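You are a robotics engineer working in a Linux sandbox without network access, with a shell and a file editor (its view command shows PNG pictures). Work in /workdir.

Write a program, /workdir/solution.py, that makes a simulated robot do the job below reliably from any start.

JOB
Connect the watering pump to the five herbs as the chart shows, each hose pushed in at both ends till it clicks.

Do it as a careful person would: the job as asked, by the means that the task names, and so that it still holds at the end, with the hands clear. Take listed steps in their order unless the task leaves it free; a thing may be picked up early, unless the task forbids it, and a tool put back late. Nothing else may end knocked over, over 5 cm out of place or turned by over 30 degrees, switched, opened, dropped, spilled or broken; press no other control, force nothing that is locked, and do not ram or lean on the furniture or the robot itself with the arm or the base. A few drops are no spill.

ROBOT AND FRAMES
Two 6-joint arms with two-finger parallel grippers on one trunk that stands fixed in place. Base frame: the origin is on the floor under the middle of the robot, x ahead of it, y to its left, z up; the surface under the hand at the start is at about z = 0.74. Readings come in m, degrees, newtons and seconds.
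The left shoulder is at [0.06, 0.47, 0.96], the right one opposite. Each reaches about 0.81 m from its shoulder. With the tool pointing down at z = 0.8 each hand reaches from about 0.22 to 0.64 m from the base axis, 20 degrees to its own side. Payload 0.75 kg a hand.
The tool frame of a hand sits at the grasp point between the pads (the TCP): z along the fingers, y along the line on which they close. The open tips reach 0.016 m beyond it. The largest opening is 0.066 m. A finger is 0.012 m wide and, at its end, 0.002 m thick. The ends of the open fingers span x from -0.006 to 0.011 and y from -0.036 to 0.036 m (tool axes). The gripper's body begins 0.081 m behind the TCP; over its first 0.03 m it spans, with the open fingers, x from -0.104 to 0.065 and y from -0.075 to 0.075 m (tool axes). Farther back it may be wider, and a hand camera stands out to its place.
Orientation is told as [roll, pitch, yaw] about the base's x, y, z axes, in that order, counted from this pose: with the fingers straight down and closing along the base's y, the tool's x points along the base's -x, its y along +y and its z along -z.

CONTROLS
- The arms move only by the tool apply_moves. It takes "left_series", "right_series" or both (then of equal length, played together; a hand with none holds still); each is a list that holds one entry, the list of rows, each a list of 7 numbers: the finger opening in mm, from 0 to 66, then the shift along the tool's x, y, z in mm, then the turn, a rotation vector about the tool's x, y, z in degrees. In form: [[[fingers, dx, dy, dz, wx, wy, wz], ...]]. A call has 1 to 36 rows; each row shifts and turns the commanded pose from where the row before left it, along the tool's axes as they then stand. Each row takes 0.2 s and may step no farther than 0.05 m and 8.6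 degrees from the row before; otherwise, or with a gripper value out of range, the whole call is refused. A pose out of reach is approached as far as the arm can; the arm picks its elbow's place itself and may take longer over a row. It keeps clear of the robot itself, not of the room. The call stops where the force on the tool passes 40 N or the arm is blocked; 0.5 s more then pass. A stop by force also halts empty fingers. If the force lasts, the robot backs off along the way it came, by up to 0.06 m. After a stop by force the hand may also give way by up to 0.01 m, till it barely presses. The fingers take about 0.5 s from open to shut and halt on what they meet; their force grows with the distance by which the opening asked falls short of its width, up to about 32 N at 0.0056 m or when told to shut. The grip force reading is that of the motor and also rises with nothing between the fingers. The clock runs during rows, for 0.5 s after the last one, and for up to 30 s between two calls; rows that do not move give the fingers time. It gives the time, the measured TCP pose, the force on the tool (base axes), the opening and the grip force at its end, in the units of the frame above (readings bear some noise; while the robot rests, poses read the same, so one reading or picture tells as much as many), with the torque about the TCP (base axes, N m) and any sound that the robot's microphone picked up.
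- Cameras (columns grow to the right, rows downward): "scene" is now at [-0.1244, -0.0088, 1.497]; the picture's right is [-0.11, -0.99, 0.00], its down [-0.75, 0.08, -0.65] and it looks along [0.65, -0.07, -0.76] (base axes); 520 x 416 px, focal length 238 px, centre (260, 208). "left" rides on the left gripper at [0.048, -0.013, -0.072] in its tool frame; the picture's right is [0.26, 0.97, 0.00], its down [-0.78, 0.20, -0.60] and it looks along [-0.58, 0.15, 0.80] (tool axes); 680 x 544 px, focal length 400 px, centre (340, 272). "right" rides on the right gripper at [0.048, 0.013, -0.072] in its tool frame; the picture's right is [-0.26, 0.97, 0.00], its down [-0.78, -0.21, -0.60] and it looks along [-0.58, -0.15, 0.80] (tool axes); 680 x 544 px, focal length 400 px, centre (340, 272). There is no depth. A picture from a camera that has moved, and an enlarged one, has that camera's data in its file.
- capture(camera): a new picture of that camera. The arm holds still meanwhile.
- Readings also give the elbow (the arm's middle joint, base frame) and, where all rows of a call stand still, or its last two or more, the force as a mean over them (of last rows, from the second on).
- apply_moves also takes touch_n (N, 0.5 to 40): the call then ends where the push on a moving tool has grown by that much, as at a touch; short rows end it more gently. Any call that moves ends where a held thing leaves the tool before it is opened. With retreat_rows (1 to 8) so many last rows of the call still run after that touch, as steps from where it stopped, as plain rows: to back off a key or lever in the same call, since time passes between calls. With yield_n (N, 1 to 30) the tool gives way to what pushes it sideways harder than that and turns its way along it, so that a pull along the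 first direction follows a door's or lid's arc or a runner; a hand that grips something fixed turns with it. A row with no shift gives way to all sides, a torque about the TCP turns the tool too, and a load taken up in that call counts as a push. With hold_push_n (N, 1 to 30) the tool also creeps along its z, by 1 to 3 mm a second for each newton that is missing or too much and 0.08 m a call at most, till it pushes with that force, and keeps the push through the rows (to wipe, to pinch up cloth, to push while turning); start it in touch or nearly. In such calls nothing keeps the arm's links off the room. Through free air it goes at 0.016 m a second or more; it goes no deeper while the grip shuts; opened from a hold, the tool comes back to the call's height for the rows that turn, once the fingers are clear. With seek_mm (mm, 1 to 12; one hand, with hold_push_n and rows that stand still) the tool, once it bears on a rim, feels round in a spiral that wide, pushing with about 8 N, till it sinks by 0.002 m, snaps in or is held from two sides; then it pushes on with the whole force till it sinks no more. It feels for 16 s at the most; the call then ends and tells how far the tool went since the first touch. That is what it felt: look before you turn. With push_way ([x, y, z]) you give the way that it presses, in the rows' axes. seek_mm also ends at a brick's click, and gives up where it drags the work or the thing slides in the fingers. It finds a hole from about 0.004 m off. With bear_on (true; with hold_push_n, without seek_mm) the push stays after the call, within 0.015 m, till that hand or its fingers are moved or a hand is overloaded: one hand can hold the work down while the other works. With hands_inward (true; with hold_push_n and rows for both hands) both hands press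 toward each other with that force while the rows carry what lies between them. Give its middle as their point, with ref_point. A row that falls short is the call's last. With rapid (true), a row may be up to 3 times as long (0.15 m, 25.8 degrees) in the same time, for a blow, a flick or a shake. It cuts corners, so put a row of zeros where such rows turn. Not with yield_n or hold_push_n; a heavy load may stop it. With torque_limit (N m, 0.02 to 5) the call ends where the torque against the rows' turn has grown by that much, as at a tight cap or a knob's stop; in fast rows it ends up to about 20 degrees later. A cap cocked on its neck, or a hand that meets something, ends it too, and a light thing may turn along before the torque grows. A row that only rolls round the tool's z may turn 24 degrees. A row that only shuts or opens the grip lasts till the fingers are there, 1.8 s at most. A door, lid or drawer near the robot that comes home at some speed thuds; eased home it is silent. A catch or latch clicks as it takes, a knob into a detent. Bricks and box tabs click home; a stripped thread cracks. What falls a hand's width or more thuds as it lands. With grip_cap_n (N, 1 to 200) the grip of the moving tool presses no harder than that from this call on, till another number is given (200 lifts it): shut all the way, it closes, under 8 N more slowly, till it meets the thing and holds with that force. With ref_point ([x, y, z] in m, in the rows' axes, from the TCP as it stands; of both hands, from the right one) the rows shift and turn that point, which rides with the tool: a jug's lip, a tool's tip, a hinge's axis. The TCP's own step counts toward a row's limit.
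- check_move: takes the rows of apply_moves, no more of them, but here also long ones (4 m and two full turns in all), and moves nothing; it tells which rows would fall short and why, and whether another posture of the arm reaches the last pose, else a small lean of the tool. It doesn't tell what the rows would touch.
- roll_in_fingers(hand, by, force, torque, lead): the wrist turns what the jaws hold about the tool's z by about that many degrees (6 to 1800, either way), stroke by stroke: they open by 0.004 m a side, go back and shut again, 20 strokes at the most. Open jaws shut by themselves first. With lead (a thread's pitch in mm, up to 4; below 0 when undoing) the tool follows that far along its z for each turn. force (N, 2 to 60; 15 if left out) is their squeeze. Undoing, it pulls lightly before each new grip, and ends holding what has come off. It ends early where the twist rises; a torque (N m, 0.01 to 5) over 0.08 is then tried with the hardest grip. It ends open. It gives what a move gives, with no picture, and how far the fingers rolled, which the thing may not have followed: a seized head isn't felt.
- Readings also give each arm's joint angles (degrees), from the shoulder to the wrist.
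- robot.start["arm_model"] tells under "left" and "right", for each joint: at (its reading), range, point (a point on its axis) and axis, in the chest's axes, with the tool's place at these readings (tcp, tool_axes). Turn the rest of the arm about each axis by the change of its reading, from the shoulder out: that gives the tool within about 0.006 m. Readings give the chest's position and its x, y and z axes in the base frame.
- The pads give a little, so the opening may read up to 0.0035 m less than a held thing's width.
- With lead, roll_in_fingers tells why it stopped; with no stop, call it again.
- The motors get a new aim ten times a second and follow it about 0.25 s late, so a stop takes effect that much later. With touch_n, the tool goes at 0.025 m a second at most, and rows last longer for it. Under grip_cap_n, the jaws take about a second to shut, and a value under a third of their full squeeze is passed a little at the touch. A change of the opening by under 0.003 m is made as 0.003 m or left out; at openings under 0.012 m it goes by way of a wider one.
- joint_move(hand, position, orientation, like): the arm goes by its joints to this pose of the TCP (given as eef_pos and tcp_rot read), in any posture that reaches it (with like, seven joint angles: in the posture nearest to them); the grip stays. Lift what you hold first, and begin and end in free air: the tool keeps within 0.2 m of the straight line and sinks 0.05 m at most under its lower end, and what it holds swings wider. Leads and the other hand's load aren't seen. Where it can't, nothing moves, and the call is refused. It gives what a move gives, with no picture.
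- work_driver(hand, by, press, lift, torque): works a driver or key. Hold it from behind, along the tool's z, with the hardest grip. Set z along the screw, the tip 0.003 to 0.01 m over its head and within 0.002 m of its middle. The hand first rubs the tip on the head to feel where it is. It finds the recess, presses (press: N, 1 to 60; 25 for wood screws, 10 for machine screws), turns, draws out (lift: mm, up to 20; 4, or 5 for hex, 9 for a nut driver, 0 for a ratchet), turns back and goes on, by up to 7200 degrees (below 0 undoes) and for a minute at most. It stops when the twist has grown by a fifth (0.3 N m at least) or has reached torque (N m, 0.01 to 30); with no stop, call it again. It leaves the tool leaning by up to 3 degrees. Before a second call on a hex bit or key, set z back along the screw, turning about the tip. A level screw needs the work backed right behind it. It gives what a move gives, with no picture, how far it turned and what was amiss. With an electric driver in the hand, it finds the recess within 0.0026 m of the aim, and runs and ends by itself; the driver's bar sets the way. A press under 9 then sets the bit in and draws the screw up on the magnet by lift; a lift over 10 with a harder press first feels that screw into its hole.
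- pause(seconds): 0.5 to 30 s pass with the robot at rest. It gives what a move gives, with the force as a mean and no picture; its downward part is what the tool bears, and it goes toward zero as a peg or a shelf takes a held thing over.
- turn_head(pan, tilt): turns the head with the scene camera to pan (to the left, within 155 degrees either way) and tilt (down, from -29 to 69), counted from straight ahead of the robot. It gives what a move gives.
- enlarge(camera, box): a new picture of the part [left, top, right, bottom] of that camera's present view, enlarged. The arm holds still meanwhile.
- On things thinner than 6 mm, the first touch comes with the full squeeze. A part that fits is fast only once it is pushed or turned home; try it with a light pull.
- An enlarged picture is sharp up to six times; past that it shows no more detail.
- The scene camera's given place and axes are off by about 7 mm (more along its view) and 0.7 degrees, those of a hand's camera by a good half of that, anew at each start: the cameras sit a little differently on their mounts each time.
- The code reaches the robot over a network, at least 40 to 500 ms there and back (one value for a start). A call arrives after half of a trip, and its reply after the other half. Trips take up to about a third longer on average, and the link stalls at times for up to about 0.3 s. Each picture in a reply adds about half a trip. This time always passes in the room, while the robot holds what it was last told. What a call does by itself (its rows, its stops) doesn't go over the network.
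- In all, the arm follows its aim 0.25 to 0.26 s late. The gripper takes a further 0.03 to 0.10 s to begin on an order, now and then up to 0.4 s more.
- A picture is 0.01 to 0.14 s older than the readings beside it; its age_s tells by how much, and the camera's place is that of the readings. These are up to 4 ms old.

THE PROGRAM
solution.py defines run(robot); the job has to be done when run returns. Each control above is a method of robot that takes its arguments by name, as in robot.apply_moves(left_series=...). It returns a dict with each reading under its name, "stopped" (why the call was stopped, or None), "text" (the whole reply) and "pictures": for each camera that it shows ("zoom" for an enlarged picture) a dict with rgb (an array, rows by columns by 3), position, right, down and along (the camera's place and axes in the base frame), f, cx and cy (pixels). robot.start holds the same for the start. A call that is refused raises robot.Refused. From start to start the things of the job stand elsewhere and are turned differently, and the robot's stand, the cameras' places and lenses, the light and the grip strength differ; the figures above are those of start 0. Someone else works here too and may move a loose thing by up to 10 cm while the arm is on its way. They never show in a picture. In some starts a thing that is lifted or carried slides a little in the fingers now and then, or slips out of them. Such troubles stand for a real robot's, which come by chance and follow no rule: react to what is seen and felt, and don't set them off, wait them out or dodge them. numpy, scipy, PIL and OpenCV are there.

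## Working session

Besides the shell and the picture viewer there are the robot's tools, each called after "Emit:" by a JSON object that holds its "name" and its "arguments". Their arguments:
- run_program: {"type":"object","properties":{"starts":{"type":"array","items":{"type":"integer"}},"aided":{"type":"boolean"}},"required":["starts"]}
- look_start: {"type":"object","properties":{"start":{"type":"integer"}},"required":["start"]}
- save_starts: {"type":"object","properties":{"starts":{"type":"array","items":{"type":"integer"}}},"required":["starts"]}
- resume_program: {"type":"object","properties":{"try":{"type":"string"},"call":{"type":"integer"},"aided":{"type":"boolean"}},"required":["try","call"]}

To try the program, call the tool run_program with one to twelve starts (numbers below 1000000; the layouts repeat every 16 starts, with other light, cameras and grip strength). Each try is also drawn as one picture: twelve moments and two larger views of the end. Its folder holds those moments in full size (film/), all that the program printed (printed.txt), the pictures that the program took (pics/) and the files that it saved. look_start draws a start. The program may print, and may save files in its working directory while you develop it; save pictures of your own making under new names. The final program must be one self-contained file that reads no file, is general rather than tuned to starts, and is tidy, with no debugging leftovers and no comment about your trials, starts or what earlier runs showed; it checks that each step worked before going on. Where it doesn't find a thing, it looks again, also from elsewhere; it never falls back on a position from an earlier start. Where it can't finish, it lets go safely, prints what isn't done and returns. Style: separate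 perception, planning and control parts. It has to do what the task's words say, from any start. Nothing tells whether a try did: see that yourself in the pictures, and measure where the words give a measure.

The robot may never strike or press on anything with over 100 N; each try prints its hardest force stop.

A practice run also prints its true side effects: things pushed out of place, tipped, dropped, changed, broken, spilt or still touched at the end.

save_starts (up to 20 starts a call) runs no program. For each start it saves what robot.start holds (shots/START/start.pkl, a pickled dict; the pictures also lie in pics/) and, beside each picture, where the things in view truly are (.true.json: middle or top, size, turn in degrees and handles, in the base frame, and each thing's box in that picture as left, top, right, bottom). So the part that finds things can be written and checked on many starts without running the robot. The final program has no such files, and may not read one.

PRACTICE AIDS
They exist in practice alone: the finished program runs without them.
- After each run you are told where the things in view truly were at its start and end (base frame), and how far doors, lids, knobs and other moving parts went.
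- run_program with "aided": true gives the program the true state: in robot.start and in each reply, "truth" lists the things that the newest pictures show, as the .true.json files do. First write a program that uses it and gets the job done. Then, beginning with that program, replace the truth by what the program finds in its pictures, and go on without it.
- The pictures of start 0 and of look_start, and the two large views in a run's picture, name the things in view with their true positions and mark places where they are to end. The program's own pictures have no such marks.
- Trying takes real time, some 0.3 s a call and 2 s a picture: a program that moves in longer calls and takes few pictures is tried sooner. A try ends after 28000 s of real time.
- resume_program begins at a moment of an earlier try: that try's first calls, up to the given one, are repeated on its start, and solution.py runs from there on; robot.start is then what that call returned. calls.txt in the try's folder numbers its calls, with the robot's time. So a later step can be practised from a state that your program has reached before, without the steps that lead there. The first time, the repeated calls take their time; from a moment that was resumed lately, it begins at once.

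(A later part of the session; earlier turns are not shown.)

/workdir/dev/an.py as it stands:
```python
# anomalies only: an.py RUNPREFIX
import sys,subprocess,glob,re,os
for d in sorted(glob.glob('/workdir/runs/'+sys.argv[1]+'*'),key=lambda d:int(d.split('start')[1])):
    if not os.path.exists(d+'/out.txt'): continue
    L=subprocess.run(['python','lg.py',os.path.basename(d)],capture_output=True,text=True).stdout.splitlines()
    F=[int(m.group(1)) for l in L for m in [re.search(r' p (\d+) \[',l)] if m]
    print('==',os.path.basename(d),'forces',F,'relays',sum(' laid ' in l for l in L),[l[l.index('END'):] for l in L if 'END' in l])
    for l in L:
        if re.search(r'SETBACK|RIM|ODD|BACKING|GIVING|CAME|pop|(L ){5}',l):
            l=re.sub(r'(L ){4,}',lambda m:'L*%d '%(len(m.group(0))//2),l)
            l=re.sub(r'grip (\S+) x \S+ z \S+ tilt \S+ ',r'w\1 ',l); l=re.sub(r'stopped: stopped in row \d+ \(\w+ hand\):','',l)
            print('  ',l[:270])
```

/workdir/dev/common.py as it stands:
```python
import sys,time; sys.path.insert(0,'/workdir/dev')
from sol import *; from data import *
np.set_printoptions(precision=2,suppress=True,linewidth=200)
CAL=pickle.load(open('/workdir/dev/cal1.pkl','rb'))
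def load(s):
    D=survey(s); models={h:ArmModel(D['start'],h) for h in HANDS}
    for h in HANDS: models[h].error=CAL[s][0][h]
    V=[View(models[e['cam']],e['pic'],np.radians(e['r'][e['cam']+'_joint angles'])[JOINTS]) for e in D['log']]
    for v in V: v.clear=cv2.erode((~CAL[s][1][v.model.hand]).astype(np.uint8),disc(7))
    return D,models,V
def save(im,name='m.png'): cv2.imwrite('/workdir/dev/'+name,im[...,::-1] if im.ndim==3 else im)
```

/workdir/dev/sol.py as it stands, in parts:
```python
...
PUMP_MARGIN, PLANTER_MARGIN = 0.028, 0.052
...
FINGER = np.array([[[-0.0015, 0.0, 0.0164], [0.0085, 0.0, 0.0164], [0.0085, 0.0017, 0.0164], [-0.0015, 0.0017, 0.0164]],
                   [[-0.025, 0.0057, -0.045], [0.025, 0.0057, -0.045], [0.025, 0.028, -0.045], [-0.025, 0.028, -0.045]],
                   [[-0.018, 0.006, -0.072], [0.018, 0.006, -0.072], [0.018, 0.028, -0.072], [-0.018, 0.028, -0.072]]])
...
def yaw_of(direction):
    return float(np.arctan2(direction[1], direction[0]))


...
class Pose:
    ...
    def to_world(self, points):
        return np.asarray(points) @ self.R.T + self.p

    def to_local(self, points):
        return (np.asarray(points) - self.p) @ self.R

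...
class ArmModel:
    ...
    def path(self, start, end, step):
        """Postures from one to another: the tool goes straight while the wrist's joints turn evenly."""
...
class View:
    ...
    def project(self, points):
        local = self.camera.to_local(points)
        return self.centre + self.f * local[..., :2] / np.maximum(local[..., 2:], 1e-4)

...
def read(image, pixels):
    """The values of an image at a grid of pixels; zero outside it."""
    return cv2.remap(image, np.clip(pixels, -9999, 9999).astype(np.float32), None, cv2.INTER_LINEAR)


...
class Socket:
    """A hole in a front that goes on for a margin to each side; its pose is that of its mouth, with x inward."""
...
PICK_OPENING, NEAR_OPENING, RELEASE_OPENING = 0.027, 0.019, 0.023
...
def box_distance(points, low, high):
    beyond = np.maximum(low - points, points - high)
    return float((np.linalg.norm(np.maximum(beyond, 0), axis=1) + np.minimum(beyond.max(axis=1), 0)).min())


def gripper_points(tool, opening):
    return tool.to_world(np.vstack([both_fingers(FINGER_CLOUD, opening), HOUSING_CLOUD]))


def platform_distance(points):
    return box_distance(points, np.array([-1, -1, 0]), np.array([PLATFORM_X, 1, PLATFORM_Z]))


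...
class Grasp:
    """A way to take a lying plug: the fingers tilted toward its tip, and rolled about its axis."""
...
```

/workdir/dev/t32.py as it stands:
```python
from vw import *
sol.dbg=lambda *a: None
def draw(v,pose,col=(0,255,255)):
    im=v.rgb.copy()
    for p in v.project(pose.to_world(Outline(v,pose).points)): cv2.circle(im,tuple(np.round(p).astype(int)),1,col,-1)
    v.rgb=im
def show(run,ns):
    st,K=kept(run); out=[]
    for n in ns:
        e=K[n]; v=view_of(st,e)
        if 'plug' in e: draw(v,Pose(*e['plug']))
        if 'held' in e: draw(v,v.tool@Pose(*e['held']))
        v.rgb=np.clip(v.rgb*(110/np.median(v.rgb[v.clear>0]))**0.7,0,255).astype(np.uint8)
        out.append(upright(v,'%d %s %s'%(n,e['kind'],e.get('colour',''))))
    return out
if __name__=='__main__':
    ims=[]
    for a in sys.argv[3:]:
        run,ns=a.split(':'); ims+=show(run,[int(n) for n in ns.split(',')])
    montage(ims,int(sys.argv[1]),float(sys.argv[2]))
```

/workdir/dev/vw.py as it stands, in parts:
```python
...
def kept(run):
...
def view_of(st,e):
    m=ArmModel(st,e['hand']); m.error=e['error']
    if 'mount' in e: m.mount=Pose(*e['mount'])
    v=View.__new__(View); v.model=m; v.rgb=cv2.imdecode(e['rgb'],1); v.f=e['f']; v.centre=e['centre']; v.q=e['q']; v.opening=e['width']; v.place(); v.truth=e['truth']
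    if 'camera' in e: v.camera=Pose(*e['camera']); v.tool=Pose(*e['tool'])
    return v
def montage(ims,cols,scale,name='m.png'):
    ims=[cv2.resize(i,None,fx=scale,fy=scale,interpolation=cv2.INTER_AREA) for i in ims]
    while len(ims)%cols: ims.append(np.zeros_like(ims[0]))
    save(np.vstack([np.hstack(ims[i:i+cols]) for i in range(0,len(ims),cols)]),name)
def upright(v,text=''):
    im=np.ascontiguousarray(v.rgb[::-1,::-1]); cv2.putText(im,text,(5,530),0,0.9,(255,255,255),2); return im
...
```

Emit:
{"name": "run_program", "arguments": {"starts": [3,8,13,15], "aided": true}}

```text
start 3: the program ran to its end; ended at 492 s after 369 calls; force stops 0; side effects: none; picture: runs/025_start3/film.png
truly, at the start (base frame, m): red hose middle [0.345, -0.092, 0.743]; red plug middle [0.342, 0.187, 0.748], turned 29.0 degrees; red plug middle [0.347, -0.37, 0.748], turned 32.0 degrees; yellow hose middle [0.273, 0.039, 0.743]; yellow plug middle [0.231, 0.314, 0.748], turned 23.0 degrees; yellow plug middle [0.308, -0.237, 0.748], turned 18.0 degrees; black hose middle [0.44, -0.02, 0.743]; black plug middle [0.451, 0.258, 0.748], turned 16.0 degrees; black plug middle [0.428, -0.299, 0.748], turned 14.0 degrees; green hose middle [0.314, 0.046, 0.746]; green plug middle [0.288, 0.317, 0.748], turned 16.0 degrees; green plug middle [0.25, -0.219, 0.748], turned 158.0 degrees
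truly, at the end (base frame, m): red hose middle [0.341, -0.092, 0.743]; red plug middle [0.341, 0.187, 0.748], turned -5.0 degrees; red plug middle [0.347, -0.37, 0.748], turned 1.0 degrees; blue hose middle [0.334, 0.16, 0.759]; blue plug middle [0.468, 0.294, 0.78], turned 95.0 degrees; blue plug middle [0.468, 0.036, 0.78], turned -90.0 degrees; yellow hose middle [0.272, 0.039, 0.743]; yellow plug middle [0.231, 0.314, 0.748], turned 8.0 degrees; yellow plug middle [0.3, -0.238, 0.748], turned 1.0 degrees; black hose middle [0.377, 0.058, 0.761]; black plug middle [0.468, 0.195, 0.78], turned -90.0 degrees; black plug middle [0.468, -0.036, 0.78], turned -89.0 degrees; green hose middle [0.312, 0.046, 0.746]; green plug middle [0.288, 0.318, 0.748], turned 14.0 degrees; green plug middle [0.25, -0.219, 0.748], turned 158.0 degrees

start 8: the program ran to its end; ended at 582 s after 385 calls; force stops 0; side effects: none; picture: runs/025_start8/film.png
truly, at the start (base frame, m): red hose middle [0.397, -0.017, 0.743]; red plug middle [0.435, 0.259, 0.748], turned 13.0 degrees; red plug middle [0.358, -0.292, 0.748], turned 19.0 degrees; blue hose middle [0.276, -0.127, 0.743]; blue plug middle [0.222, 0.146, 0.748], turned 31.0 degrees; blue plug middle [0.33, -0.4, 0.748], turned 49.0 degrees; yellow hose middle [0.378, 0.074, 0.743]; yellow plug middle [0.435, 0.346, 0.748], turned 4.0 degrees; yellow plug middle [0.32, -0.199, 0.748], turned 10.0 degrees; black hose middle [0.432, -0.123, 0.743]; black plug middle [0.465, 0.154, 0.748], turned 12.0 degrees; black plug middle [0.4, -0.4, 0.748], turned 10.0 degrees; green hose middle [0.323, 0.022, 0.744]; green plug middle [0.384, 0.294, 0.748], turned 5.0 degrees; green plug middle [0.262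, -0.249, 0.748], turned -102.0 degrees
truly, at the end (base frame, m): red hose middle [0.396, -0.014, 0.743]; red plug middle [0.437, 0.261, 0.748], turned -9.0 degrees; red plug middle [0.358, -0.291, 0.748], turned -7.0 degrees; blue hose middle [0.337, 0.201, 0.756]; blue plug middle [0.468, 0.346, 0.78], turned 83.0 degrees; blue plug middle [0.468, 0.086, 0.78], turned -90.0 degrees; yellow hose middle [0.378, 0.074, 0.743]; yellow plug middle [0.435, 0.347, 0.748], turned -12.0 degrees; yellow plug middle [0.32, -0.199, 0.748], turned -12.0 degrees; black hose middle [0.406, 0.051, 0.761]; black plug middle [0.472, 0.251, 0.748], turned -91.0 degrees; black plug middle [0.468, 0.014, 0.78], turned -79.0 degrees; green hose middle [0.281, 0.041, 0.745]; green plug middle [0.386, 0.295, 0.748], turned -26.0 degrees; green plug middle [0.246, -0.23, 0.748], turned 7.0 degrees
Setback: the fingers did not close on the black plug alone.
Setback: the black plug cannot be reached.
Setback: the fingers did not close on the black hose alone.
Setback: the black plug cannot be reached.
Setback: the fingers did not close on the black hose alone.
Setback: the black plug cannot be reached.
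Setback: the fingers did not close on the black hose alone.

start 13: the program ran to its end; ended at 871 s after 586 calls; force stops 0; side effects: none; picture: runs/025_start13/film.png
truly, at the start (base frame, m): red hose middle [0.327, -0.022, 0.743]; red plug middle [0.28, 0.252, 0.748], turned 38.0 degrees; red plug middle [0.371, -0.298, 0.748], turned 44.0 degrees; blue plug middle [0.197, 0.09, 0.748], turned 16.0 degrees; yellow hose middle [0.292, -0.219, 0.744]; yellow plug middle [0.223, 0.039, 0.748], turned -48.0 degrees; yellow plug middle [0.288, -0.495, 0.748], turned 42.0 degrees; black hose middle [0.404, -0.161, 0.743]; black plug middle [0.428, 0.116, 0.748], turned 14.0 degrees; black plug middle [0.379, -0.439, 0.748], turned 11.0 degrees; green hose middle [0.301, -0.064, 0.744]; green plug middle [0.391, 0.196, 0.748], turned 140.0 degrees; green plug middle [0.269, -0.331, 0.748], turned 34.0 degrees
truly, at the end (base frame, m): red hose middle [0.327, -0.022, 0.743]; red plug middle [0.28, 0.252, 0.748], turned 9.0 degrees; red plug middle [0.371, -0.298, 0.748], turned 9.0 degrees; blue hose middle [0.236, -0.127, 0.717]; blue plug middle [0.468, -0.064, 0.78], turned -89.0 degrees; yellow hose middle [0.269, -0.215, 0.745]; yellow plug middle [0.283, -0.492, 0.748], turned 178.0 degrees; black hose middle [0.331, -0.029, 0.759]; black plug middle [0.468, 0.095, 0.78], turned -90.0 degrees; black plug middle [0.467, -0.136, 0.78], turned -135.0 degrees; green hose middle [0.283, -0.068, 0.744]; green plug middle [0.372, 0.19, 0.748], turned -22.0 degrees; green plug middle [0.269, -0.338, 0.748], turned 10.0 degrees
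Setback: the fingers did not close on the blue plug alone.
Setback: no loose blue plug is in sight.
Setback: no loose blue plug is in sight.
Setback: the right arm stopped: stopped in row 3 (right hand): the held thing left the tool; the commanded pose is now the measured one.
Setback: no loose blue plug is in sight.
Setback: no loose blue plug is in sight.

start 15: the program ran to its end; ended at 682 s after 456 calls; force stops 13, the hardest at 48 N; side effects: none; picture: runs/025_start15/film.png
truly, at the start (base frame, m): red hose middle [0.446, 0.029, 0.743]; red plug middle [0.455, 0.307, 0.748], turned 37.0 degrees; red plug middle [0.452, -0.25, 0.748], turned 58.0 degrees; blue hose middle [0.282, 0.055, 0.743]; blue plug middle [0.337, 0.328, 0.748], turned 2.0 degrees; yellow hose middle [0.373, -0.065, 0.743]; yellow plug middle [0.322, 0.205, 0.751], turned 169.0 degrees; yellow plug middle [0.436, -0.33, 0.748], turned 7.0 degrees; black hose middle [0.396, -0.098, 0.744]; black plug middle [0.417, 0.179, 0.748], turned 111.0 degrees; black plug middle [0.375, -0.375, 0.748], turned -2.0 degrees; green hose middle [0.222, -0.062, 0.743]; green plug middle [0.199, 0.216, 0.748], turned 22.0 degrees
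truly, at the end (base frame, m): red hose middle [0.449, 0.028, 0.743]; red plug middle [0.455, 0.306, 0.748], turned -2.0 degrees; red plug middle [0.453, -0.25, 0.748], turned 93.0 degrees; blue hose middle [0.35, -0.111, 0.746]; blue plug middle [0.427, 0.071, 0.748], turned -166.0 degrees; yellow hose middle [0.372, -0.064, 0.743]; yellow plug middle [0.323, 0.207, 0.748], turned 3.0 degrees; yellow plug middle [0.437, -0.332, 0.748], turned 4.0 degrees; black hose middle [0.396, -0.098, 0.744]; black plug middle [0.417, 0.179, 0.748], turned 0.0 degrees; green hose middle [0.33, -0.177, 0.758]; green plug middle [0.468, -0.072, 0.78], turned 115.0 degrees; green plug middle [0.468, -0.295, 0.78], turned -82.0 degrees; watering chart middle [0.786, -0.167, 0.873], turned -94.0 degrees
orce on the tool passed its limit at 40 N (the readings are from after the stop); the commanded pose is now the measured one.
Setback: the left arm stopped: stopped in row 2 (left hand): the force on the tool passed its limit at 48 N (the readings are from after the stop); the commanded pose is now the measured one.
Setback: the left arm stopped: stopped in row 3 (left hand): the force on the tool passed its limit at 40 N (the readings are from after the stop); the commanded pose is now the measured one.
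Setback: the left arm stopped: stopped in row 3 (left hand): the force on the tool passed its limit at 40 N (the readings are from after the stop); the commanded pose is now the measured one.
Setback: the left arm stopped: stopped in row 3 (left hand): the force on the tool passed its limit at 42 N (the readings are from after the stop); the commanded pose is now the measured one.
Setback: the left arm stopped: stopped in row 4 (left hand): the force on the tool passed its limit at 41 N (the readings are from after the stop); the commanded pose is now the measured one.
Setback: the left arm stopped: stopped in row 3 (left hand): the force on the tool passed its limit at 46 N (the readings are from after the stop); the commanded pose is now the measured one.
Setback: the right arm stopped: stopped in row 4 (right hand): the force on the tool passed its limit at 40 N (the readings are from after the stop); the commanded pose is now the measured one.
Setback: the right arm stopped: stopped in row 3 (right hand): the force on the tool passed its limit at 44 N (the readings are from after the stop); the commanded pose is now the measured one.
Setback: the right arm stopped: stopped in row 4 (right hand): the force on the tool passed its limit at 41 N (the readings are from after the stop); the commanded pose is now the measured one.
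Setback: the fingers did not close on the red hose alone.
Setback: the right arm stopped: stopped in row 5 (right hand): the force on the tool passed its limit at 40 N (the readings are from after the stop); the commanded pose is now the measured one.
Setback: the right arm stopped: stopped in row 4 (right hand): the force on the tool passed its limit at 44 N (the readings are from after the stop); the commanded pose is now the measured one.
Setback: the right arm stopped: stopped in row 2 (right hand): the force on the tool passed its limit at 41 N (the readings are from after the stop); the commanded pose is now the measured one.
```

```bash
cd /workdir/dev && python an.py 025; for s in 3 8 13 15; do grep -h "^TUG\|^pinch\|^PLAN\|^chart\|^calib" ../runs/025_start$s/out.txt | sed "s/Grasp(hand=//; s/_deg//g; s/, along.*)//; s/ \+/ /g; s/{.*//" | cut -c1-150 | tr '\n' '|' | sed 's/|TUG/\nTUG/g' | cut -c1-330; echo; done
```

```text
== 025_start3 forces [16, 20, 11, 20] relays 2 ['END 492.2']
    SETBACK the fingers did not close on the black hose alone
   w0.0148 roll 0 cost 0.0 RIM e[4.7 -0 -0.5] S309.2 snap p 20 [12.7 -0.2 -0.8] h(2.9 11.7 27.7 q0.42 #31) DONE black t 316.1
== 025_start8 forces [20, 26, 16] relays 1 ['END 581.5']
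    SETBACK the fingers did not close on the black hose alone
   L*10  SETBACK the black hose cannot be reached
   w0.0  SETBACK the fingers did not close on the black plug alone
   L*8 PLAN t303.6 black y242 (469,247) None  SETBACK the black plug cannot be reached
    SETBACK the fingers did not close on the black hose alone
   L PLAN t331.9 black y242 (468,247) None  SETBACK the black plug cannot be reached
    SETBACK the fingers did not close on the black hose alone
   L PLAN t361.4 black y242 (468,247) None  SETBACK the black plug cannot be reached
    SETBACK the fingers did not close on the black hose alone
    SETBACK the fingers did not close on the blue hose alone
    SETBACK the left arm  the held thing left the tool; the commanded pose is now the measured o
== 025_start13 forces [11, 16, 20] relays 1 ['END 870.7']
   L  SETBACK the blue hose cannot be reached
   w0.0  SETBACK the fingers did not close on the blue plug alone
   L*18  SETBACK no loose blue plug is in sight
   L*18  SETBACK no loose blue plug is in sight
   L*18  SETBACK no loose blue plug is in sight
    SETBACK the right arm  the held thing left the tool; the commanded pose is now the measured
   L*18  SETBACK no loose blue plug is in sight
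   L*18  SETBACK no loose blue plug is in sight
== 025_start15 forces [16, 16] relays 1 ['END 681.8']
    SETBACK the fingers did not close on the red hose alone
    SETBACK the left arm  the force on the tool passed its limit at 40 N (the readings are from 
    SETBACK the left arm  the force on the tool passed its limit at 48 N (the readings are from 
    SETBACK the left arm  the force on the tool passed its limit at 40 N (the readings are from 
    SETBACK the left arm  the force on the tool passed its limit at 40 N (the readings are from 
    SETBACK the left arm  the force on the tool passed its limit at 42 N (the readings are from 
    SETBACK the left arm  the force on the tool passed its limit at 41 N (the readings are from 
    SETBACK the left arm  the force on the tool passed its limit at 46 N (the readings are from 
    SETBACK the fingers did not close on the red hose alone
    SETBACK the right arm  the force on the tool passed its limit at 40 N (the readings are fro
    SETBACK the right arm  the force on the tool passed its limit at 44 N (the readings are fro
    SETBACK the right arm  the force on the tool passed its limit at 41 N (the readings are fro
    SETBACK the fingers did not close on the red hose alone
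    SETBACK the right arm  the force on the tool passed its limit at 40 N (the readings are fro
    SETBACK the right arm  the force on the tool passed its limit at 44 N (the readings are fro
    SETBACK the right arm  the force on the tool passed its limit at 41 N (the readings are fro
    SETBACK the right arm  the held thing left the tool; the commanded pose is now the measured
    SETBACK the fingers did not close on the green hose alone
calibration 0.39 sockets 5 5|chart 7 
TUG black [ 428.4 -298.6 748. ] [ 430. -244. 748.] [-98.8 40. 0. ] 'right', tilt=12, roll=-12, backward=False 120.1|pinch 0.004|PLAN black [480.6 -37.9 780. ] [ 329.6 -262. 748. ] 'right', tilt=27, roll=-18, backward=False t 147.4
TUG black [482.6 366.6 748. ] [442. 276. 748.] [-116.4 -36.5 0. ] 'left', tilt=12, roll=-12, backward=False 203.6|pinch 0.0036|PLAN black [481.3 193.2 780. ] [483. 367.6 748. ] 'left', tilt=25, roll=-12, backward=True t 227.0|PLAN black [481.3 193.2 780. ] [380. 404.6 748. ] 'left', tilt=27, roll=0, backward=False t 259.4
TUG blue [ 219. -354.6 748. ] [ 218. -304. 748.] [99.2 40. 0. ] 'right', tilt=12, roll=12, backward=False 323.2|pinch 0.004|PLAN blue [480.6 34.2 780. ] [ 316.6 -315.6 748. ] 'right', tilt=27, roll=0, backward=False t 348.8
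TUG blue [206.4 252.4 748. ] [308. 6. 748.] [ 32.7 -37. 0. ] 'left', tilt=12, roll=0, backward=False 401.5|pinch 0.004|PLAN blue [481.6 293.1 780. ] [202. 256.4 748. ] 'left', tilt=-12, roll=22, backward=False t 424.8|PLAN blue [481.6 293.1 780. ] [358.6 271.6 748. ] 'left', tilt=27, roll=0, backward=False t 453.9|

calibration 0.42 sockets 5 5|chart 4 
TUG black [ 393. -399.6 748. ] [ 400. -342. 748.] [-72.4 39.7 0. ] 'right', tilt=12, roll=-12, backward=True 112.6|pinch 0.0039|PLAN black [474.7 11.5 780. ] [ 391.6 -399. 748. ] 'right', tilt=27, roll=10, backward=False t 140.2|PLAN black [476.1 242.5 780. ] [454.8 233.2 748. ] 'left', tilt=25, roll=-42, backward=False t 243.6|
TUG black [469.4 247.4 748. ] [440. 68. 748.] [-106.5 -39.5 0. ] 'left', tilt=12, roll=-12, backward=True 311.1|pinch 0.0021|PLAN black [476.1 242.5 780. ] [468. 247.6 748. ] None t 331.9
TUG black [468. 247.6 748. ] [440. 68. 748.] [-106.2 -39.5 0. ] 'left', tilt=12, roll=-12, backward=False 338.2|pinch 0.0031|PLAN black [476.1 242.5 780. ] [468. 247. 748.] None t 361.4
TUG black [468. 247. 748.] [440. 62. 748.] [-106. -39.5 0. ] 'left', tilt=12, roll=-12, backward=True 367.9|pinch 0.0021
TUG blue [ 322.4 -400. 748. ] [ 314. -354. 748.] [ 1.6 39.3 0. ] 'right', tilt=12, roll=0, backward=False 395.1|pinch 0.0039|PLAN blue [475.2 83.5 780. ] [ 321.6 -399.6 748. ] 'right', tilt=27, roll=0, backward=False t 419.6
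TUG blue [208. 241.6 748. ] [302. 38. 748.] [ 37.5 -36.3 0. ] 'left', tilt=12, roll=0, backward=False 489.3|PLAN blue [476.7 342.5 780. ] [208. 241.6 748. ] 'left', tilt=-12, roll=12, backward=False t 511.9|PLAN blue [476.7 342.5 780. ] [307. 247.6 748. ] 'left', tilt=27, roll=0, backward=False t 541.8|

calibration 0.45 sockets 5 5|chart 1 
TUG black [ 376.4 -441.6 748. ] [ 384. -372. 748.] [-54.3 39.8 0. ] 'right', tilt=12, roll=0, backward=False 99.2|pinch 0.004|PLAN black [ 479.3 -141.7 780. ] [ 322. -402. 748.] 'right', tilt=27, roll=0, backward=False t 126.0
TUG black [479.6 253.6 748. ] [442. 156. 748.] [-114.4 -37.3 0. ] 'left', tilt=12, roll=-12, backward=False 180.4|pinch 0.004|PLAN black [482.2 89.4 780. ] [403.6 190.2 748. ] 'left', tilt=27, roll=18, backward=False t 209.8|PLAN blue [480.3 -69.7 780. ] [ 201.6 -468. 748. ] 'right', tilt=0, roll=-22, backward=False t 276.6|PLAN
TUG blue [198. 87. 748.] [ 270. -102. 748.] [ 69.6 -37.4 0. ] 'right', tilt=12, roll=0, backward=False 553.2|pinch 0.004
TUG blue [198. 87. 748.] [ 268. -156. 748.] [ 68.4 -38.4 0. ] 'right', tilt=12, roll=0, backward=False 664.8
TUG blue [198. 87. 748.] [ 270. -156. 748.] [ 66.7 -38.4 0. ] 'right', tilt=12, roll=0, backward=False 773.9|pinch 0.0043|

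calibration 0.47 sockets 5 5|chart 3 
TUG red [451. 303.4 748. ] [444. 148. 748.] [-101.8 -40. 0. ] 'left', tilt=12, roll=-12, backward=False 97.9|pinch 0.0019|PLAN red [475.8 70.1 780. ] [450.6 303. 748. ] 'left', tilt=22, roll=-18, backward=False t 124.3|PLAN red [475.8 70.1 780. ] [450.6 303. 748. ] 'left', tilt=22, roll=-18, backward=False t 151.2|PLAN red [475.
TUG red [450. 302.2 748. ] [446. 152. 748.] [-101.1 -40. 0. ] 'left', tilt=12, roll=-12, backward=False 206.0|PLAN red [475.8 70.1 780. ] [450.6 303. 748. ] 'left', tilt=22, roll=-18, backward=False t 229.1|PLAN red [475.8 70.1 780. ] [451. 303. 748.] 'left', tilt=22, roll=-18, backward=False t 255.1|PLAN red [475.8 70.1 780. ] 
TUG red [ 448.6 -251. 748. ] [ 442. -198. 748.] [-104.9 39.7 0. ] 'right', tilt=12, roll=-12, backward=True 309.8|pinch 0.0019|PLAN red [ 476.1 -197.8 780. ] [ 448.6 -251. 748. ] 'right', tilt=27, roll=18, backward=False t 334.3|PLAN red [ 476.1 -197.8 780. ] [ 449. -251. 748.] 'right', tilt=27, roll=18, backward=False t 358.5|P
TUG red [ 448.6 -251. 748. ] [ 442. -194. 748.] [-104.6 39.7 0. ] 'right', tilt=12, roll=-12, backward=True 406.0|pinch 0.003|PLAN red [ 476.1 -197.8 780. ] [ 450.4 -251. 748. ] 'right', tilt=27, roll=18, backward=False t 435.8|PLAN red [ 476.1 -197.8 780. ] [ 449.6 -251.4 748. ] 'right', tilt=27, roll=18, backward=False t 459.9
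TUG green [195. 212. 748.] [210. 16. 748.] [103.1 -39.9 0. ] 'right', tilt=12, roll=12, backward=False 515.0|PLAN green [476.3 -74.4 780. ] [194. 219.6 748. ] 'left', tilt=12, roll=22, backward=False t 540.7|PLAN green [476.3 -74.4 780. ] [290.4 153.6 748. ] 'right', tilt=27, roll=0, backward=False t 574.3
TUG green [ 263. -413.4 748. ] [ 236. -364. 748.] [67.7 35.1 0. ] 'right', tilt=12, roll=12, backward=False 618.5|pinch 0.003|PLAN green [ 476.2 -297.9 780. ] [ 257.4 -415. 748. ] 'right', tilt=27, roll=-18, backward=False t 643.2|
```

```bash
cd /workdir/dev && grep -n "^down\|^pick\|SETBACK\|PLAN\|^grip\|^held\|  glide\|^roll" ../runs/025_start15/out.txt | sed -n '2,14p' | sed 's/ \+/ /g' | cut -c1-170; python - <<'E'
from vw import *
for r in ('025_start15','025_start8','025_start13'):
    st,K=kept(r); print(r,' '.join('%d%s'%(n,e['kind'][:2]) for n,e in K.items() if n<50))
E
```

```text
16:PLAN red [475.8 70.1 780. ] [450.6 303. 748. ] Grasp(hand='left', tilt_deg=22, roll_deg=-18, backward=False, along=0.0, depth=0.0055) t 124.3
18:pick sees [ 0. -0.4 0. ] | truth-est [4.4 4.4 0. ] tilt 90 #8
20:pick sees [-0.6 -0.6 0. ] | truth-est [5. 5. 0.] tilt 90 #9
21:SETBACK the left arm stopped: stopped in row 3 (left hand): the force on the tool passed its limit at 40 N (the readings are from after the stop); the commanded pose i
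23:PLAN red [475.8 70.1 780. ] [450.6 303. 748. ] Grasp(hand='left', tilt_deg=22, roll_deg=-18, backward=False, along=0.0, depth=0.0055) t 151.2
25:pick sees [-0.4 -0.8 0. ] | truth-est [4.8 4.8 0. ] tilt 90 #11
27:pick sees [0. 0. 0.] | truth-est [4.8 4.8 0. ] tilt 90 #12
28:SETBACK the left arm stopped: stopped in row 2 (left hand): the force on the tool passed its limit at 48 N (the readings are from after the stop); the commanded pose i
30:PLAN red [475.8 70.1 780. ] [450.6 303. 748. ] Grasp(hand='left', tilt_deg=22, roll_deg=-18, backward=False, along=0.0, depth=0.0055) t 178.9
32:pick sees [ 0. -0.4 0. ] | truth-est [4.4 4.4 0. ] tilt 90 #14
34:pick sees [-0.6 -0.4 0. ] | truth-est [5. 4.8 0. ] tilt 90 #15
35:SETBACK the left arm stopped: stopped in row 3 (left hand): the force on the tool passed its limit at 40 N (the readings are from after the stop); the commanded pose i
37:SETBACK the left arm stopped: stopped in row 3 (left hand): the force on the tool passed its limit at 40 N (the readings are from after the stop); the commanded pose i
025_start15 1ch 2ch 3ch 4lo 5tu 6tu 7lo 8ho 9ho 10lo 11ho 12ho 13lo 14ho 15ho 16tu 17tu 18lo 19ho 20ho 21lo 22ho 23ho 24lo 25ho 26ho 27lo 28tu 29lo 30ho 31ho 32lo 33ho 34ho 35lo 36ho 37ho 38tu 39lo 40ho 41ho 42lo 43ho 44ho 45lo 46ho 47ho 48lo 49tu
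025_start8 1ch 2ch 3ch 4ch 5lo 6tu 7lo 8ho 9ho 10he 11he 12he 13lo 14lo 15lo 16lo 17lo 18lo 19lo 20lo 21lo 22lo 23tu 24tu 25tu 26lo 27ho 28ho 29ba 30lo 31lo 32lo 33lo 34lo 35lo 36lo 37lo 38tu 39lo 40tu 41lo 42tu 43lo 44tu 45lo 46ho 47ho 48he 49he
025_start13 1ch 2lo 3tu 4lo 5ho 6ho 7he 8he 9he 10lo 11tu 12tu 13lo 14ho 15ho 16he 17he 18he 19lo 20tu 21tu 22tu 23lo 24ho 25ho 26ba 27lo 28ho 29ho 30he 31lo 32ho 33ho 34he 35he 36he 37lo 38lo 39lo 40lo 41lo 42lo 43lo 44lo 45lo 46lo 47lo 48lo 49lo
```

View /workdir/runs/025_start13/film.png

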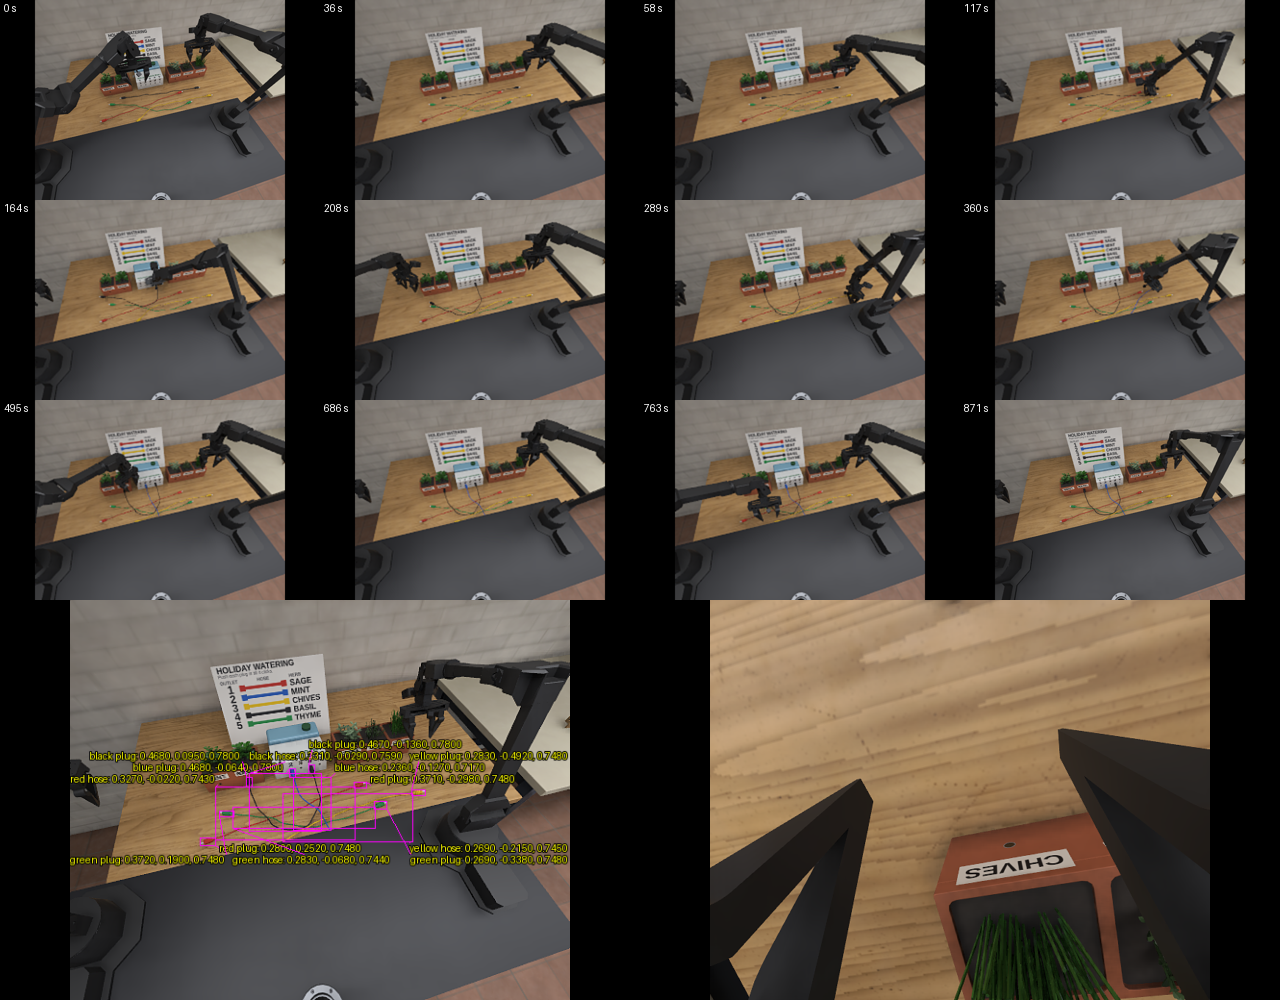

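```bash
cd /workdir/dev && python t32.py 4 0.45 025_start13:23,25,26,27,37,38 025_start15:7,9 025_start8:13,26,28,29; python lg.py 025_start13 270 420 | cut -c1-220
```

```text
L PLAN t276.6 blue y-69 (201,-468) r 0/-22 F checks1  refit col 0.78 edge 0.29
 refit col 0.77 edge 0.30
grip 0.0 x 3.6 z 24.8 tilt -0.0  SETBACK the fingers did not close on the blue plug alone
L PLAN t304.5 blue y-69 (202,-468) r -12/-42 F checks19  refit col 0.67 edge 0.26
 refit col 0.77 edge 0.31
grip 0.0148 x 6.8 z 18.4 tilt -12.0 roll -32 cost inf h(6.8 19.1 -13.2 q0.30 #30) laid [329.7 -405.4 747.9]
L PLAN t342.9 blue y-69 (333,-416) r 27/0 F  refit col 0.80 edge 0.26
 refit col 0.69 edge 0.24
grip 0.0148 x 3.4 z 10.3 tilt 27.0 roll 0 cost 0.0 e[6.1 0.2 -0.2] S381.5 snap p 20 [12.7 0 -0.6] h(2.4 11.3 27.4 q0.32 #36) DONE blue t 389.5
L L L L L L L L L L L L L L L L L L  SETBACK no loose blue plug is in sight
L L L L L L L L L L L L L L L L L L  SETBACK no loose blue plug is in sight
 TUG blue [198 87 748] [270 -102 748] [69.6 -37.4 0] Grasp(hand='right', tilt_deg=12, roll_deg=0, backward=False, along=0.0, depth=
 pinch 0.004
L L L L L L L L L L L L L L L L L L  SETBACK no loose blue plug is in sight
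 TUG blue [198 87 748] [268 -156 748] [68.4 -38.4 0] Grasp(hand='right', tilt_deg=12, roll_deg=0, backward=False, along=0.0, depth=
 SETBACK the right arm stopped: stopped in row 3 (right hand): the held thing left the tool; the commanded pose is now the measured
L L L L L L L L L L L L L L L L L L  SETBACK no loose blue plug is in sight
 TUG blue [198 87 748] [270 -156 748] [66.7 -38.4 0] Grasp(hand='right', tilt_deg=12, roll_deg=0, backward=False, along=0.0, depth=
 pinch 0.0043
L L L L L L L L L L L L L L L L L L  SETBACK no loose blue plug is in sight
 END 870.7
```

View /workdir/dev/m.png

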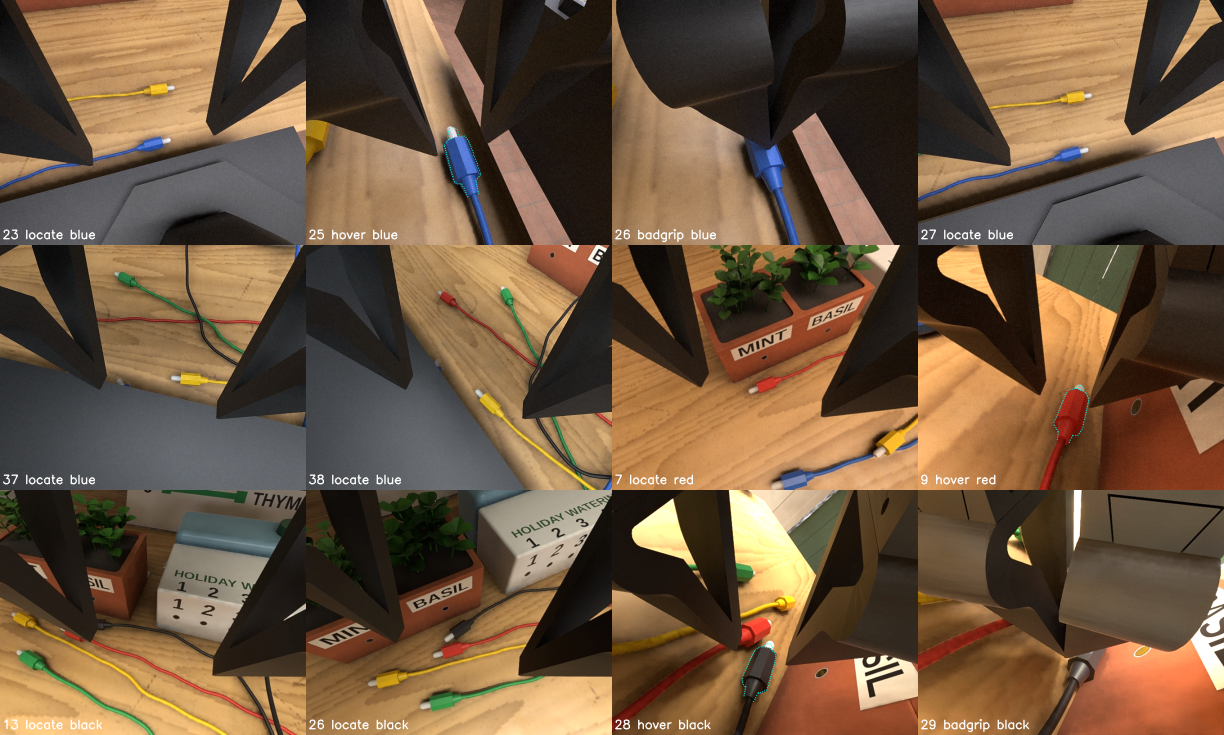

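```bash
cd /workdir/dev && cat > t36.py <<'E'
from vw import *
import os,re
OFF=[0.295,0.195,-0.195,-0.295,-0.395]; Y3={0:0,2:.05,3:0,4:.1,5:.05,6:.1,7:-.1,8:.05,13:-.1,15:0,1:.05}
for d in sorted(glob.glob('/workdir/runs/02[245]_*')):
    st,K=kept(os.path.basename(d)); s=int(d.split('start')[1]); L=open(d+'/out.txt').read().splitlines()
    for i,l in enumerate(L):
        m=re.match(r'PLAN (\w+) \[(.*?)\] \[(.*?)\] (Grasp.*) t',l)
        if not m: continue
        sk=np.array(m.group(2).split(),float)/1e3; g=eval(m.group(4))
        nxt=[x for x in L[i+1:i+40] if x.startswith(('pick','grip','SETBACK','down'))]
        n=int(nxt[0].split('#')[1]) if nxt and '#' in nxt[0] else 0
        if not n: continue
        pose=Pose(*K[n]['plug']); 
        ys=np.array([Y3[s]+o for o in OFF+[.072,.036,0,-.036,-.072]]); dy=(sk[1]-ys)[np.abs(sk[1]-ys).argmin()]
        S=[Socket(Pose(np.array([sk[0],y+dy,0.78]),np.eye(3)),PLANTER_MARGIN if k<5 else PUMP_MARGIN) for k,y in enumerate(ys)]
        tool=g.tool(pose,PICK_OPENING); P=gripper_points(tool,PICK_OPENING)
        gap=min(box_distance(k.pose.to_local(P),np.array([0,-k.margin,-1]),np.array([.2,k.margin,0.05])) for k in S)
        pl=platform_distance(P)
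        res=[x for x in nxt if x.startswith(('grip','SETBACK'))][0]; dn=[x for x in nxt[:4] if x.startswith('down')]
        if min(gap,pl)<0.018: print(os.path.basename(d)[1:],'x%.0f yaw %.0f'%(pose.p[0]*1e3,np.degrees(yaw_of(pose.R[:,0]))),g.hand[0],g.tilt_deg,g.roll_deg,'gap %.1f plat %.1f'%(gap*1e3,min(pl*1e3,99)),re.sub(' +',' ',''.join(dn)),res[:28])
E
python t36.py | awk '!s[$1 $2 $6 $7]++'
```

```text
22_start1 x463 yaw -90 r 27 10 gap 6.0 plat 99.0 down [-0.5 0.4 -0.2] grip 0.015 x 3.2 z 12.9 tilt
22_start1 x484 yaw 90 l 27 -18 gap 10.2 plat 99.0 down [-0.4 0.8 0.7] grip 0.0157 x 4.6 z 13.7 til
22_start1 x270 yaw -82 r 25 0 gap 188.0 plat 16.9 down [-0.6 -0.5 0. ] grip 0.0147 x 2.9 z 11.0 til
22_start1 x439 yaw -109 r 27 10 gap 16.1 plat 99.0 down [0.3 0.4 0.6] grip 0.0154 x 3.4 z 13.2 til
22_start1 x264 yaw 90 l 27 0 gap 192.2 plat 17.6 down [-1. 1. 0.3] grip 0.0147 x 1.9 z 12.0 til
22_start13 x469 yaw 49 l -12 -32 gap 0.9 plat 99.0 down [ 0.5 0.5 -0.1] grip 0.0155 x 5.0 z 15.5 til
22_start13 x410 yaw 66 l 25 0 gap 5.5 plat 99.0 down [-0.4 -0.2 0. ] grip 0.0148 x 3.0 z 10.5 til
22_start13 x265 yaw -66 r 27 -10 gap 135.9 plat 16.4 down [ 0.1 -0.3 0.3] grip 0.0151 x 3.9 z 12.3 til
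22_start13 x383 yaw -96 r 27 0 gap 13.2 plat 99.0 down [-0.2 0.8 -0.4] grip 0.0151 x 3.4 z 10.6 til
22_start13 x207 yaw 106 r 22 18 gap 158.5 plat 14.3 down [-0.3 0.1 -0.6] grip 0.0158 x 4.5 z 14.2 til
22_start13 x202 yaw -90 r 12 -22 gap 163.5 plat 14.3 down [ 0.4 -1.2 5.6] grip 0.0115 x 4.6 z 21.5 til
22_start13 x195 yaw 90 l 12 32 gap 159.8 plat 12.9 down [-1.1 0.2 0.6] grip 0.0151 x 3.6 z 15.2 til
24_start0 x468 yaw -52 r 27 18 gap 2.5 plat 99.0 down [1. 0.2 0.5] grip 0.0154 x 3.8 z 14.4 til
24_start0 x397 yaw -85 r 27 0 gap 11.3 plat 99.0 down [-0.6 -0.2 -0.3] grip 0.0147 x 2.6 z 10.8 til
24_start0 x402 yaw 86 l 27 -10 gap 16.9 plat 99.0 down [ 0.5 1.2 -0.2] grip 0.0154 x 2.7 z 14.8 til
24_start0 x225 yaw -75 r 27 -18 gap 159.6 plat 10.2 down [ 0.1 -0.3 -0.4] grip 0.0156 x 4.3 z 14.4 til
24_start0 x211 yaw 62 l -12 12 gap 160.4 plat 11.9 down [-0.3 -0.9 -0.6] grip 0.0154 x 2.9 z 13.6 til
24_start2 x461 yaw -49 r 27 18 gap 5.3 plat 99.0 down [-0.1 -0.4 -1.6] grip 0.0158 x 3.6 z 14.0 til
24_start2 x401 yaw 88 l 27 -10 gap 17.8 plat 99.0 down [ 0.6 0.7 -0.5] grip 0.0152 x 4.4 z 13.1 til
24_start2 x246 yaw 88 l 27 10 gap 140.4 plat 12.0 down [0.2 0.2 0.3] grip 0.0152 x 4.3 z 12.6 til
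24_start2 x229 yaw -89 r 27 -18 gap 143.7 plat 12.8 down [0.3 0.7 0.1] grip 0.0158 x 2.9 z 15.5 til
24_start2 x211 yaw -82 r 22 -18 gap 164.1 plat 9.9 down [-0.4 1.1 0.6] grip 0.0157 x 3.4 z 13.8 til
24_start2 x198 yaw 64 l 25 22 gap 157.3 plat 14.6 down [-0.3 -1.2 0.6] grip 0.0157 x 4.4 z 15.0 til
24_start2 x281 yaw 58 l 27 0 gap 142.4 plat 16.0 down [ 0.1 -1.3 -0. ] grip 0.0147 x 4.0 z 10.6 til
24_start4 x449 yaw -89 r 27 18 gap 3.5 plat 99.0 down [0.2 1.3 0.1] grip 0.0156 x 1.8 z 15.1 til
24_start4 x465 yaw 88 l -12 -32 gap 3.8 plat 99.0 down [ 0.3 -0.1 0.3] grip 0.0153 x 4.3 z 15.9 til
24_start4 x439 yaw 68 l 27 -10 gap 1.7 plat 99.0 down [0.4 0.4 0.5] grip 0.0153 x 3.8 z 13.1 til
24_start4 x428 yaw -45 r 27 0 gap 8.9 plat 99.0 down [-1.4 -0.1 0.3] grip 0.0148 x 4.0 z 10.4 til
24_start4 x223 yaw 92 l 27 18 gap 147.4 plat 11.5 down [ 0.2 0.3 -0.1] grip 0.0159 x 3.8 z 14.3 til
24_start5 x529 yaw 56 l 25 -42 gap 4.0 plat 99.0 down [-0.7 0.7 0. ] grip 0.0145 x 3.0 z 17.9 til
24_start6 x437 yaw 84 l 27 -18 gap 10.2 plat 99.0 down [-0.3 -1.3 -0.2] grip 0.0158 x 3.5 z 14.1 til
24_start6 x405 yaw -96 r 27 10 gap 8.8 plat 99.0 down [0.2 0.3 0.1] grip 0.0152 x 3.3 z 12.9 til
24_start7 x362 yaw -97 r 27 -18 gap 13.2 plat 99.0  SETBACK the black plug does 
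24_start7 x430 yaw 84 l 27 -18 gap 13.1 plat 99.0 down [-0.1 -0.5 -1.1] grip 0.0156 x 4.0 z 14.1 til
24_start7 x403 yaw -82 r 27 0 gap 11.4 plat 99.0 down [-0.6 -0.6 -0.3] grip 0.0156 x 3.3 z 10.5 til
24_start7 x236 yaw 96 r 27 10 gap 150.9 plat 9.7 down [ 0.1 -1.1 0.1] grip 0.0152 x 4.5 z 12.0 til
24_start7 x232 yaw -90 r 27 -18 gap 148.9 plat 16.1 down [-0.7 0.3 0.9] grip 0.015 x 2.5 z 14.1 tilt
24_start7 x216 yaw -90 r 25 -22 gap 154.5 plat 16.3 down [ 0.7 -0.1 0.2] grip 0.0156 x 3.4 z 14.4 til
25_start13 x202 yaw -90 r 0 -22 gap 165.8 plat 15.7 down [ 0.3 0.7 10. ] grip 0.0 x 3.6 z 24.8 tilt -
25_start15 x451 yaw 88 l 22 -18 gap 2.6 plat 99.0  SETBACK the left arm stopped
25_start15 x449 yaw -85 r 27 18 gap 4.9 plat 99.0  SETBACK the right arm stoppe
25_start15 x448 yaw -85 r 27 18 gap 5.0 plat 99.0  SETBACK the right arm stoppe
25_start15 x450 yaw -85 r 27 18 gap 3.8 plat 99.0  SETBACK the right arm stoppe
25_start15 x194 yaw 96 l 12 22 gap 168.0 plat 8.8 down [-0.2 0.6 0.3] grip 0.016 x 4.1 z 13.8 tilt
25_start3 x483 yaw 66 l 25 -12 gap 10.7 plat 99.0 down [ 0.8 -0.4 -0.2] grip 0.0152 x 4.4 z 12.5 til
25_start3 x202 yaw 54 l -12 22 gap 147.7 plat 15.5 down [ 0.1 -0.4 -0.1] grip 0.016 x 4.0 z 14.2 tilt
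25_start8 x392 yaw -100 r 27 10 gap 12.7 plat 99.0 down [-0.2 -0.1 -0.4] grip 0.0153 x 2.2 z 13.0 til
25_start8 x455 yaw 104 l 25 -42 gap 11.4 plat 99.0 down [-1.1 -0. 1.3] grip 0.0 x 2.2 z 17.5 tilt 2
25_start8 x208 yaw 49 l -12 12 gap 147.8 plat 11.3 down [-0.9 1. 0.6] grip 0.0153 x 3.4 z 12.6 til
```

```bash
cd /workdir/dev && cat > t37.py <<'E'
from vw import *
sol.dbg=lambda *a: None
ims=[]
for run,n in (('025_start15',9),('025_start8',29)):
    st,K=kept(run); v=view_of(st,K[n]); im=np.clip(255*(v.rgb/255.)**0.55,0,255).astype(np.uint8)
    for side in (1,-1):
        F=(FINGER+[0,v.opening/2,0])*[1,side,1]
        for c in range(4):
            for p in v.project(v.tool.to_world(np.linspace(F[0,c],F[1,c],13))).astype(int): cv2.circle(im,tuple(p),2,(0,255,255),-1)
    x=0.4758 if n==9 else 0.476
    for z in (0.74,0.81,0.83):
        for p in v.project(np.linspace([x,0.2,z],[x,0.35+0.05*(n>9),z],40)).astype(int): cv2.circle(im,tuple(p),2,(255,255,0) if z!=0.81 else (0,255,0),-1)
    v.rgb=im; ims.append(upright(v))
montage(ims,2,0.9)
E
python t37.py
```

```text
(no output)
```

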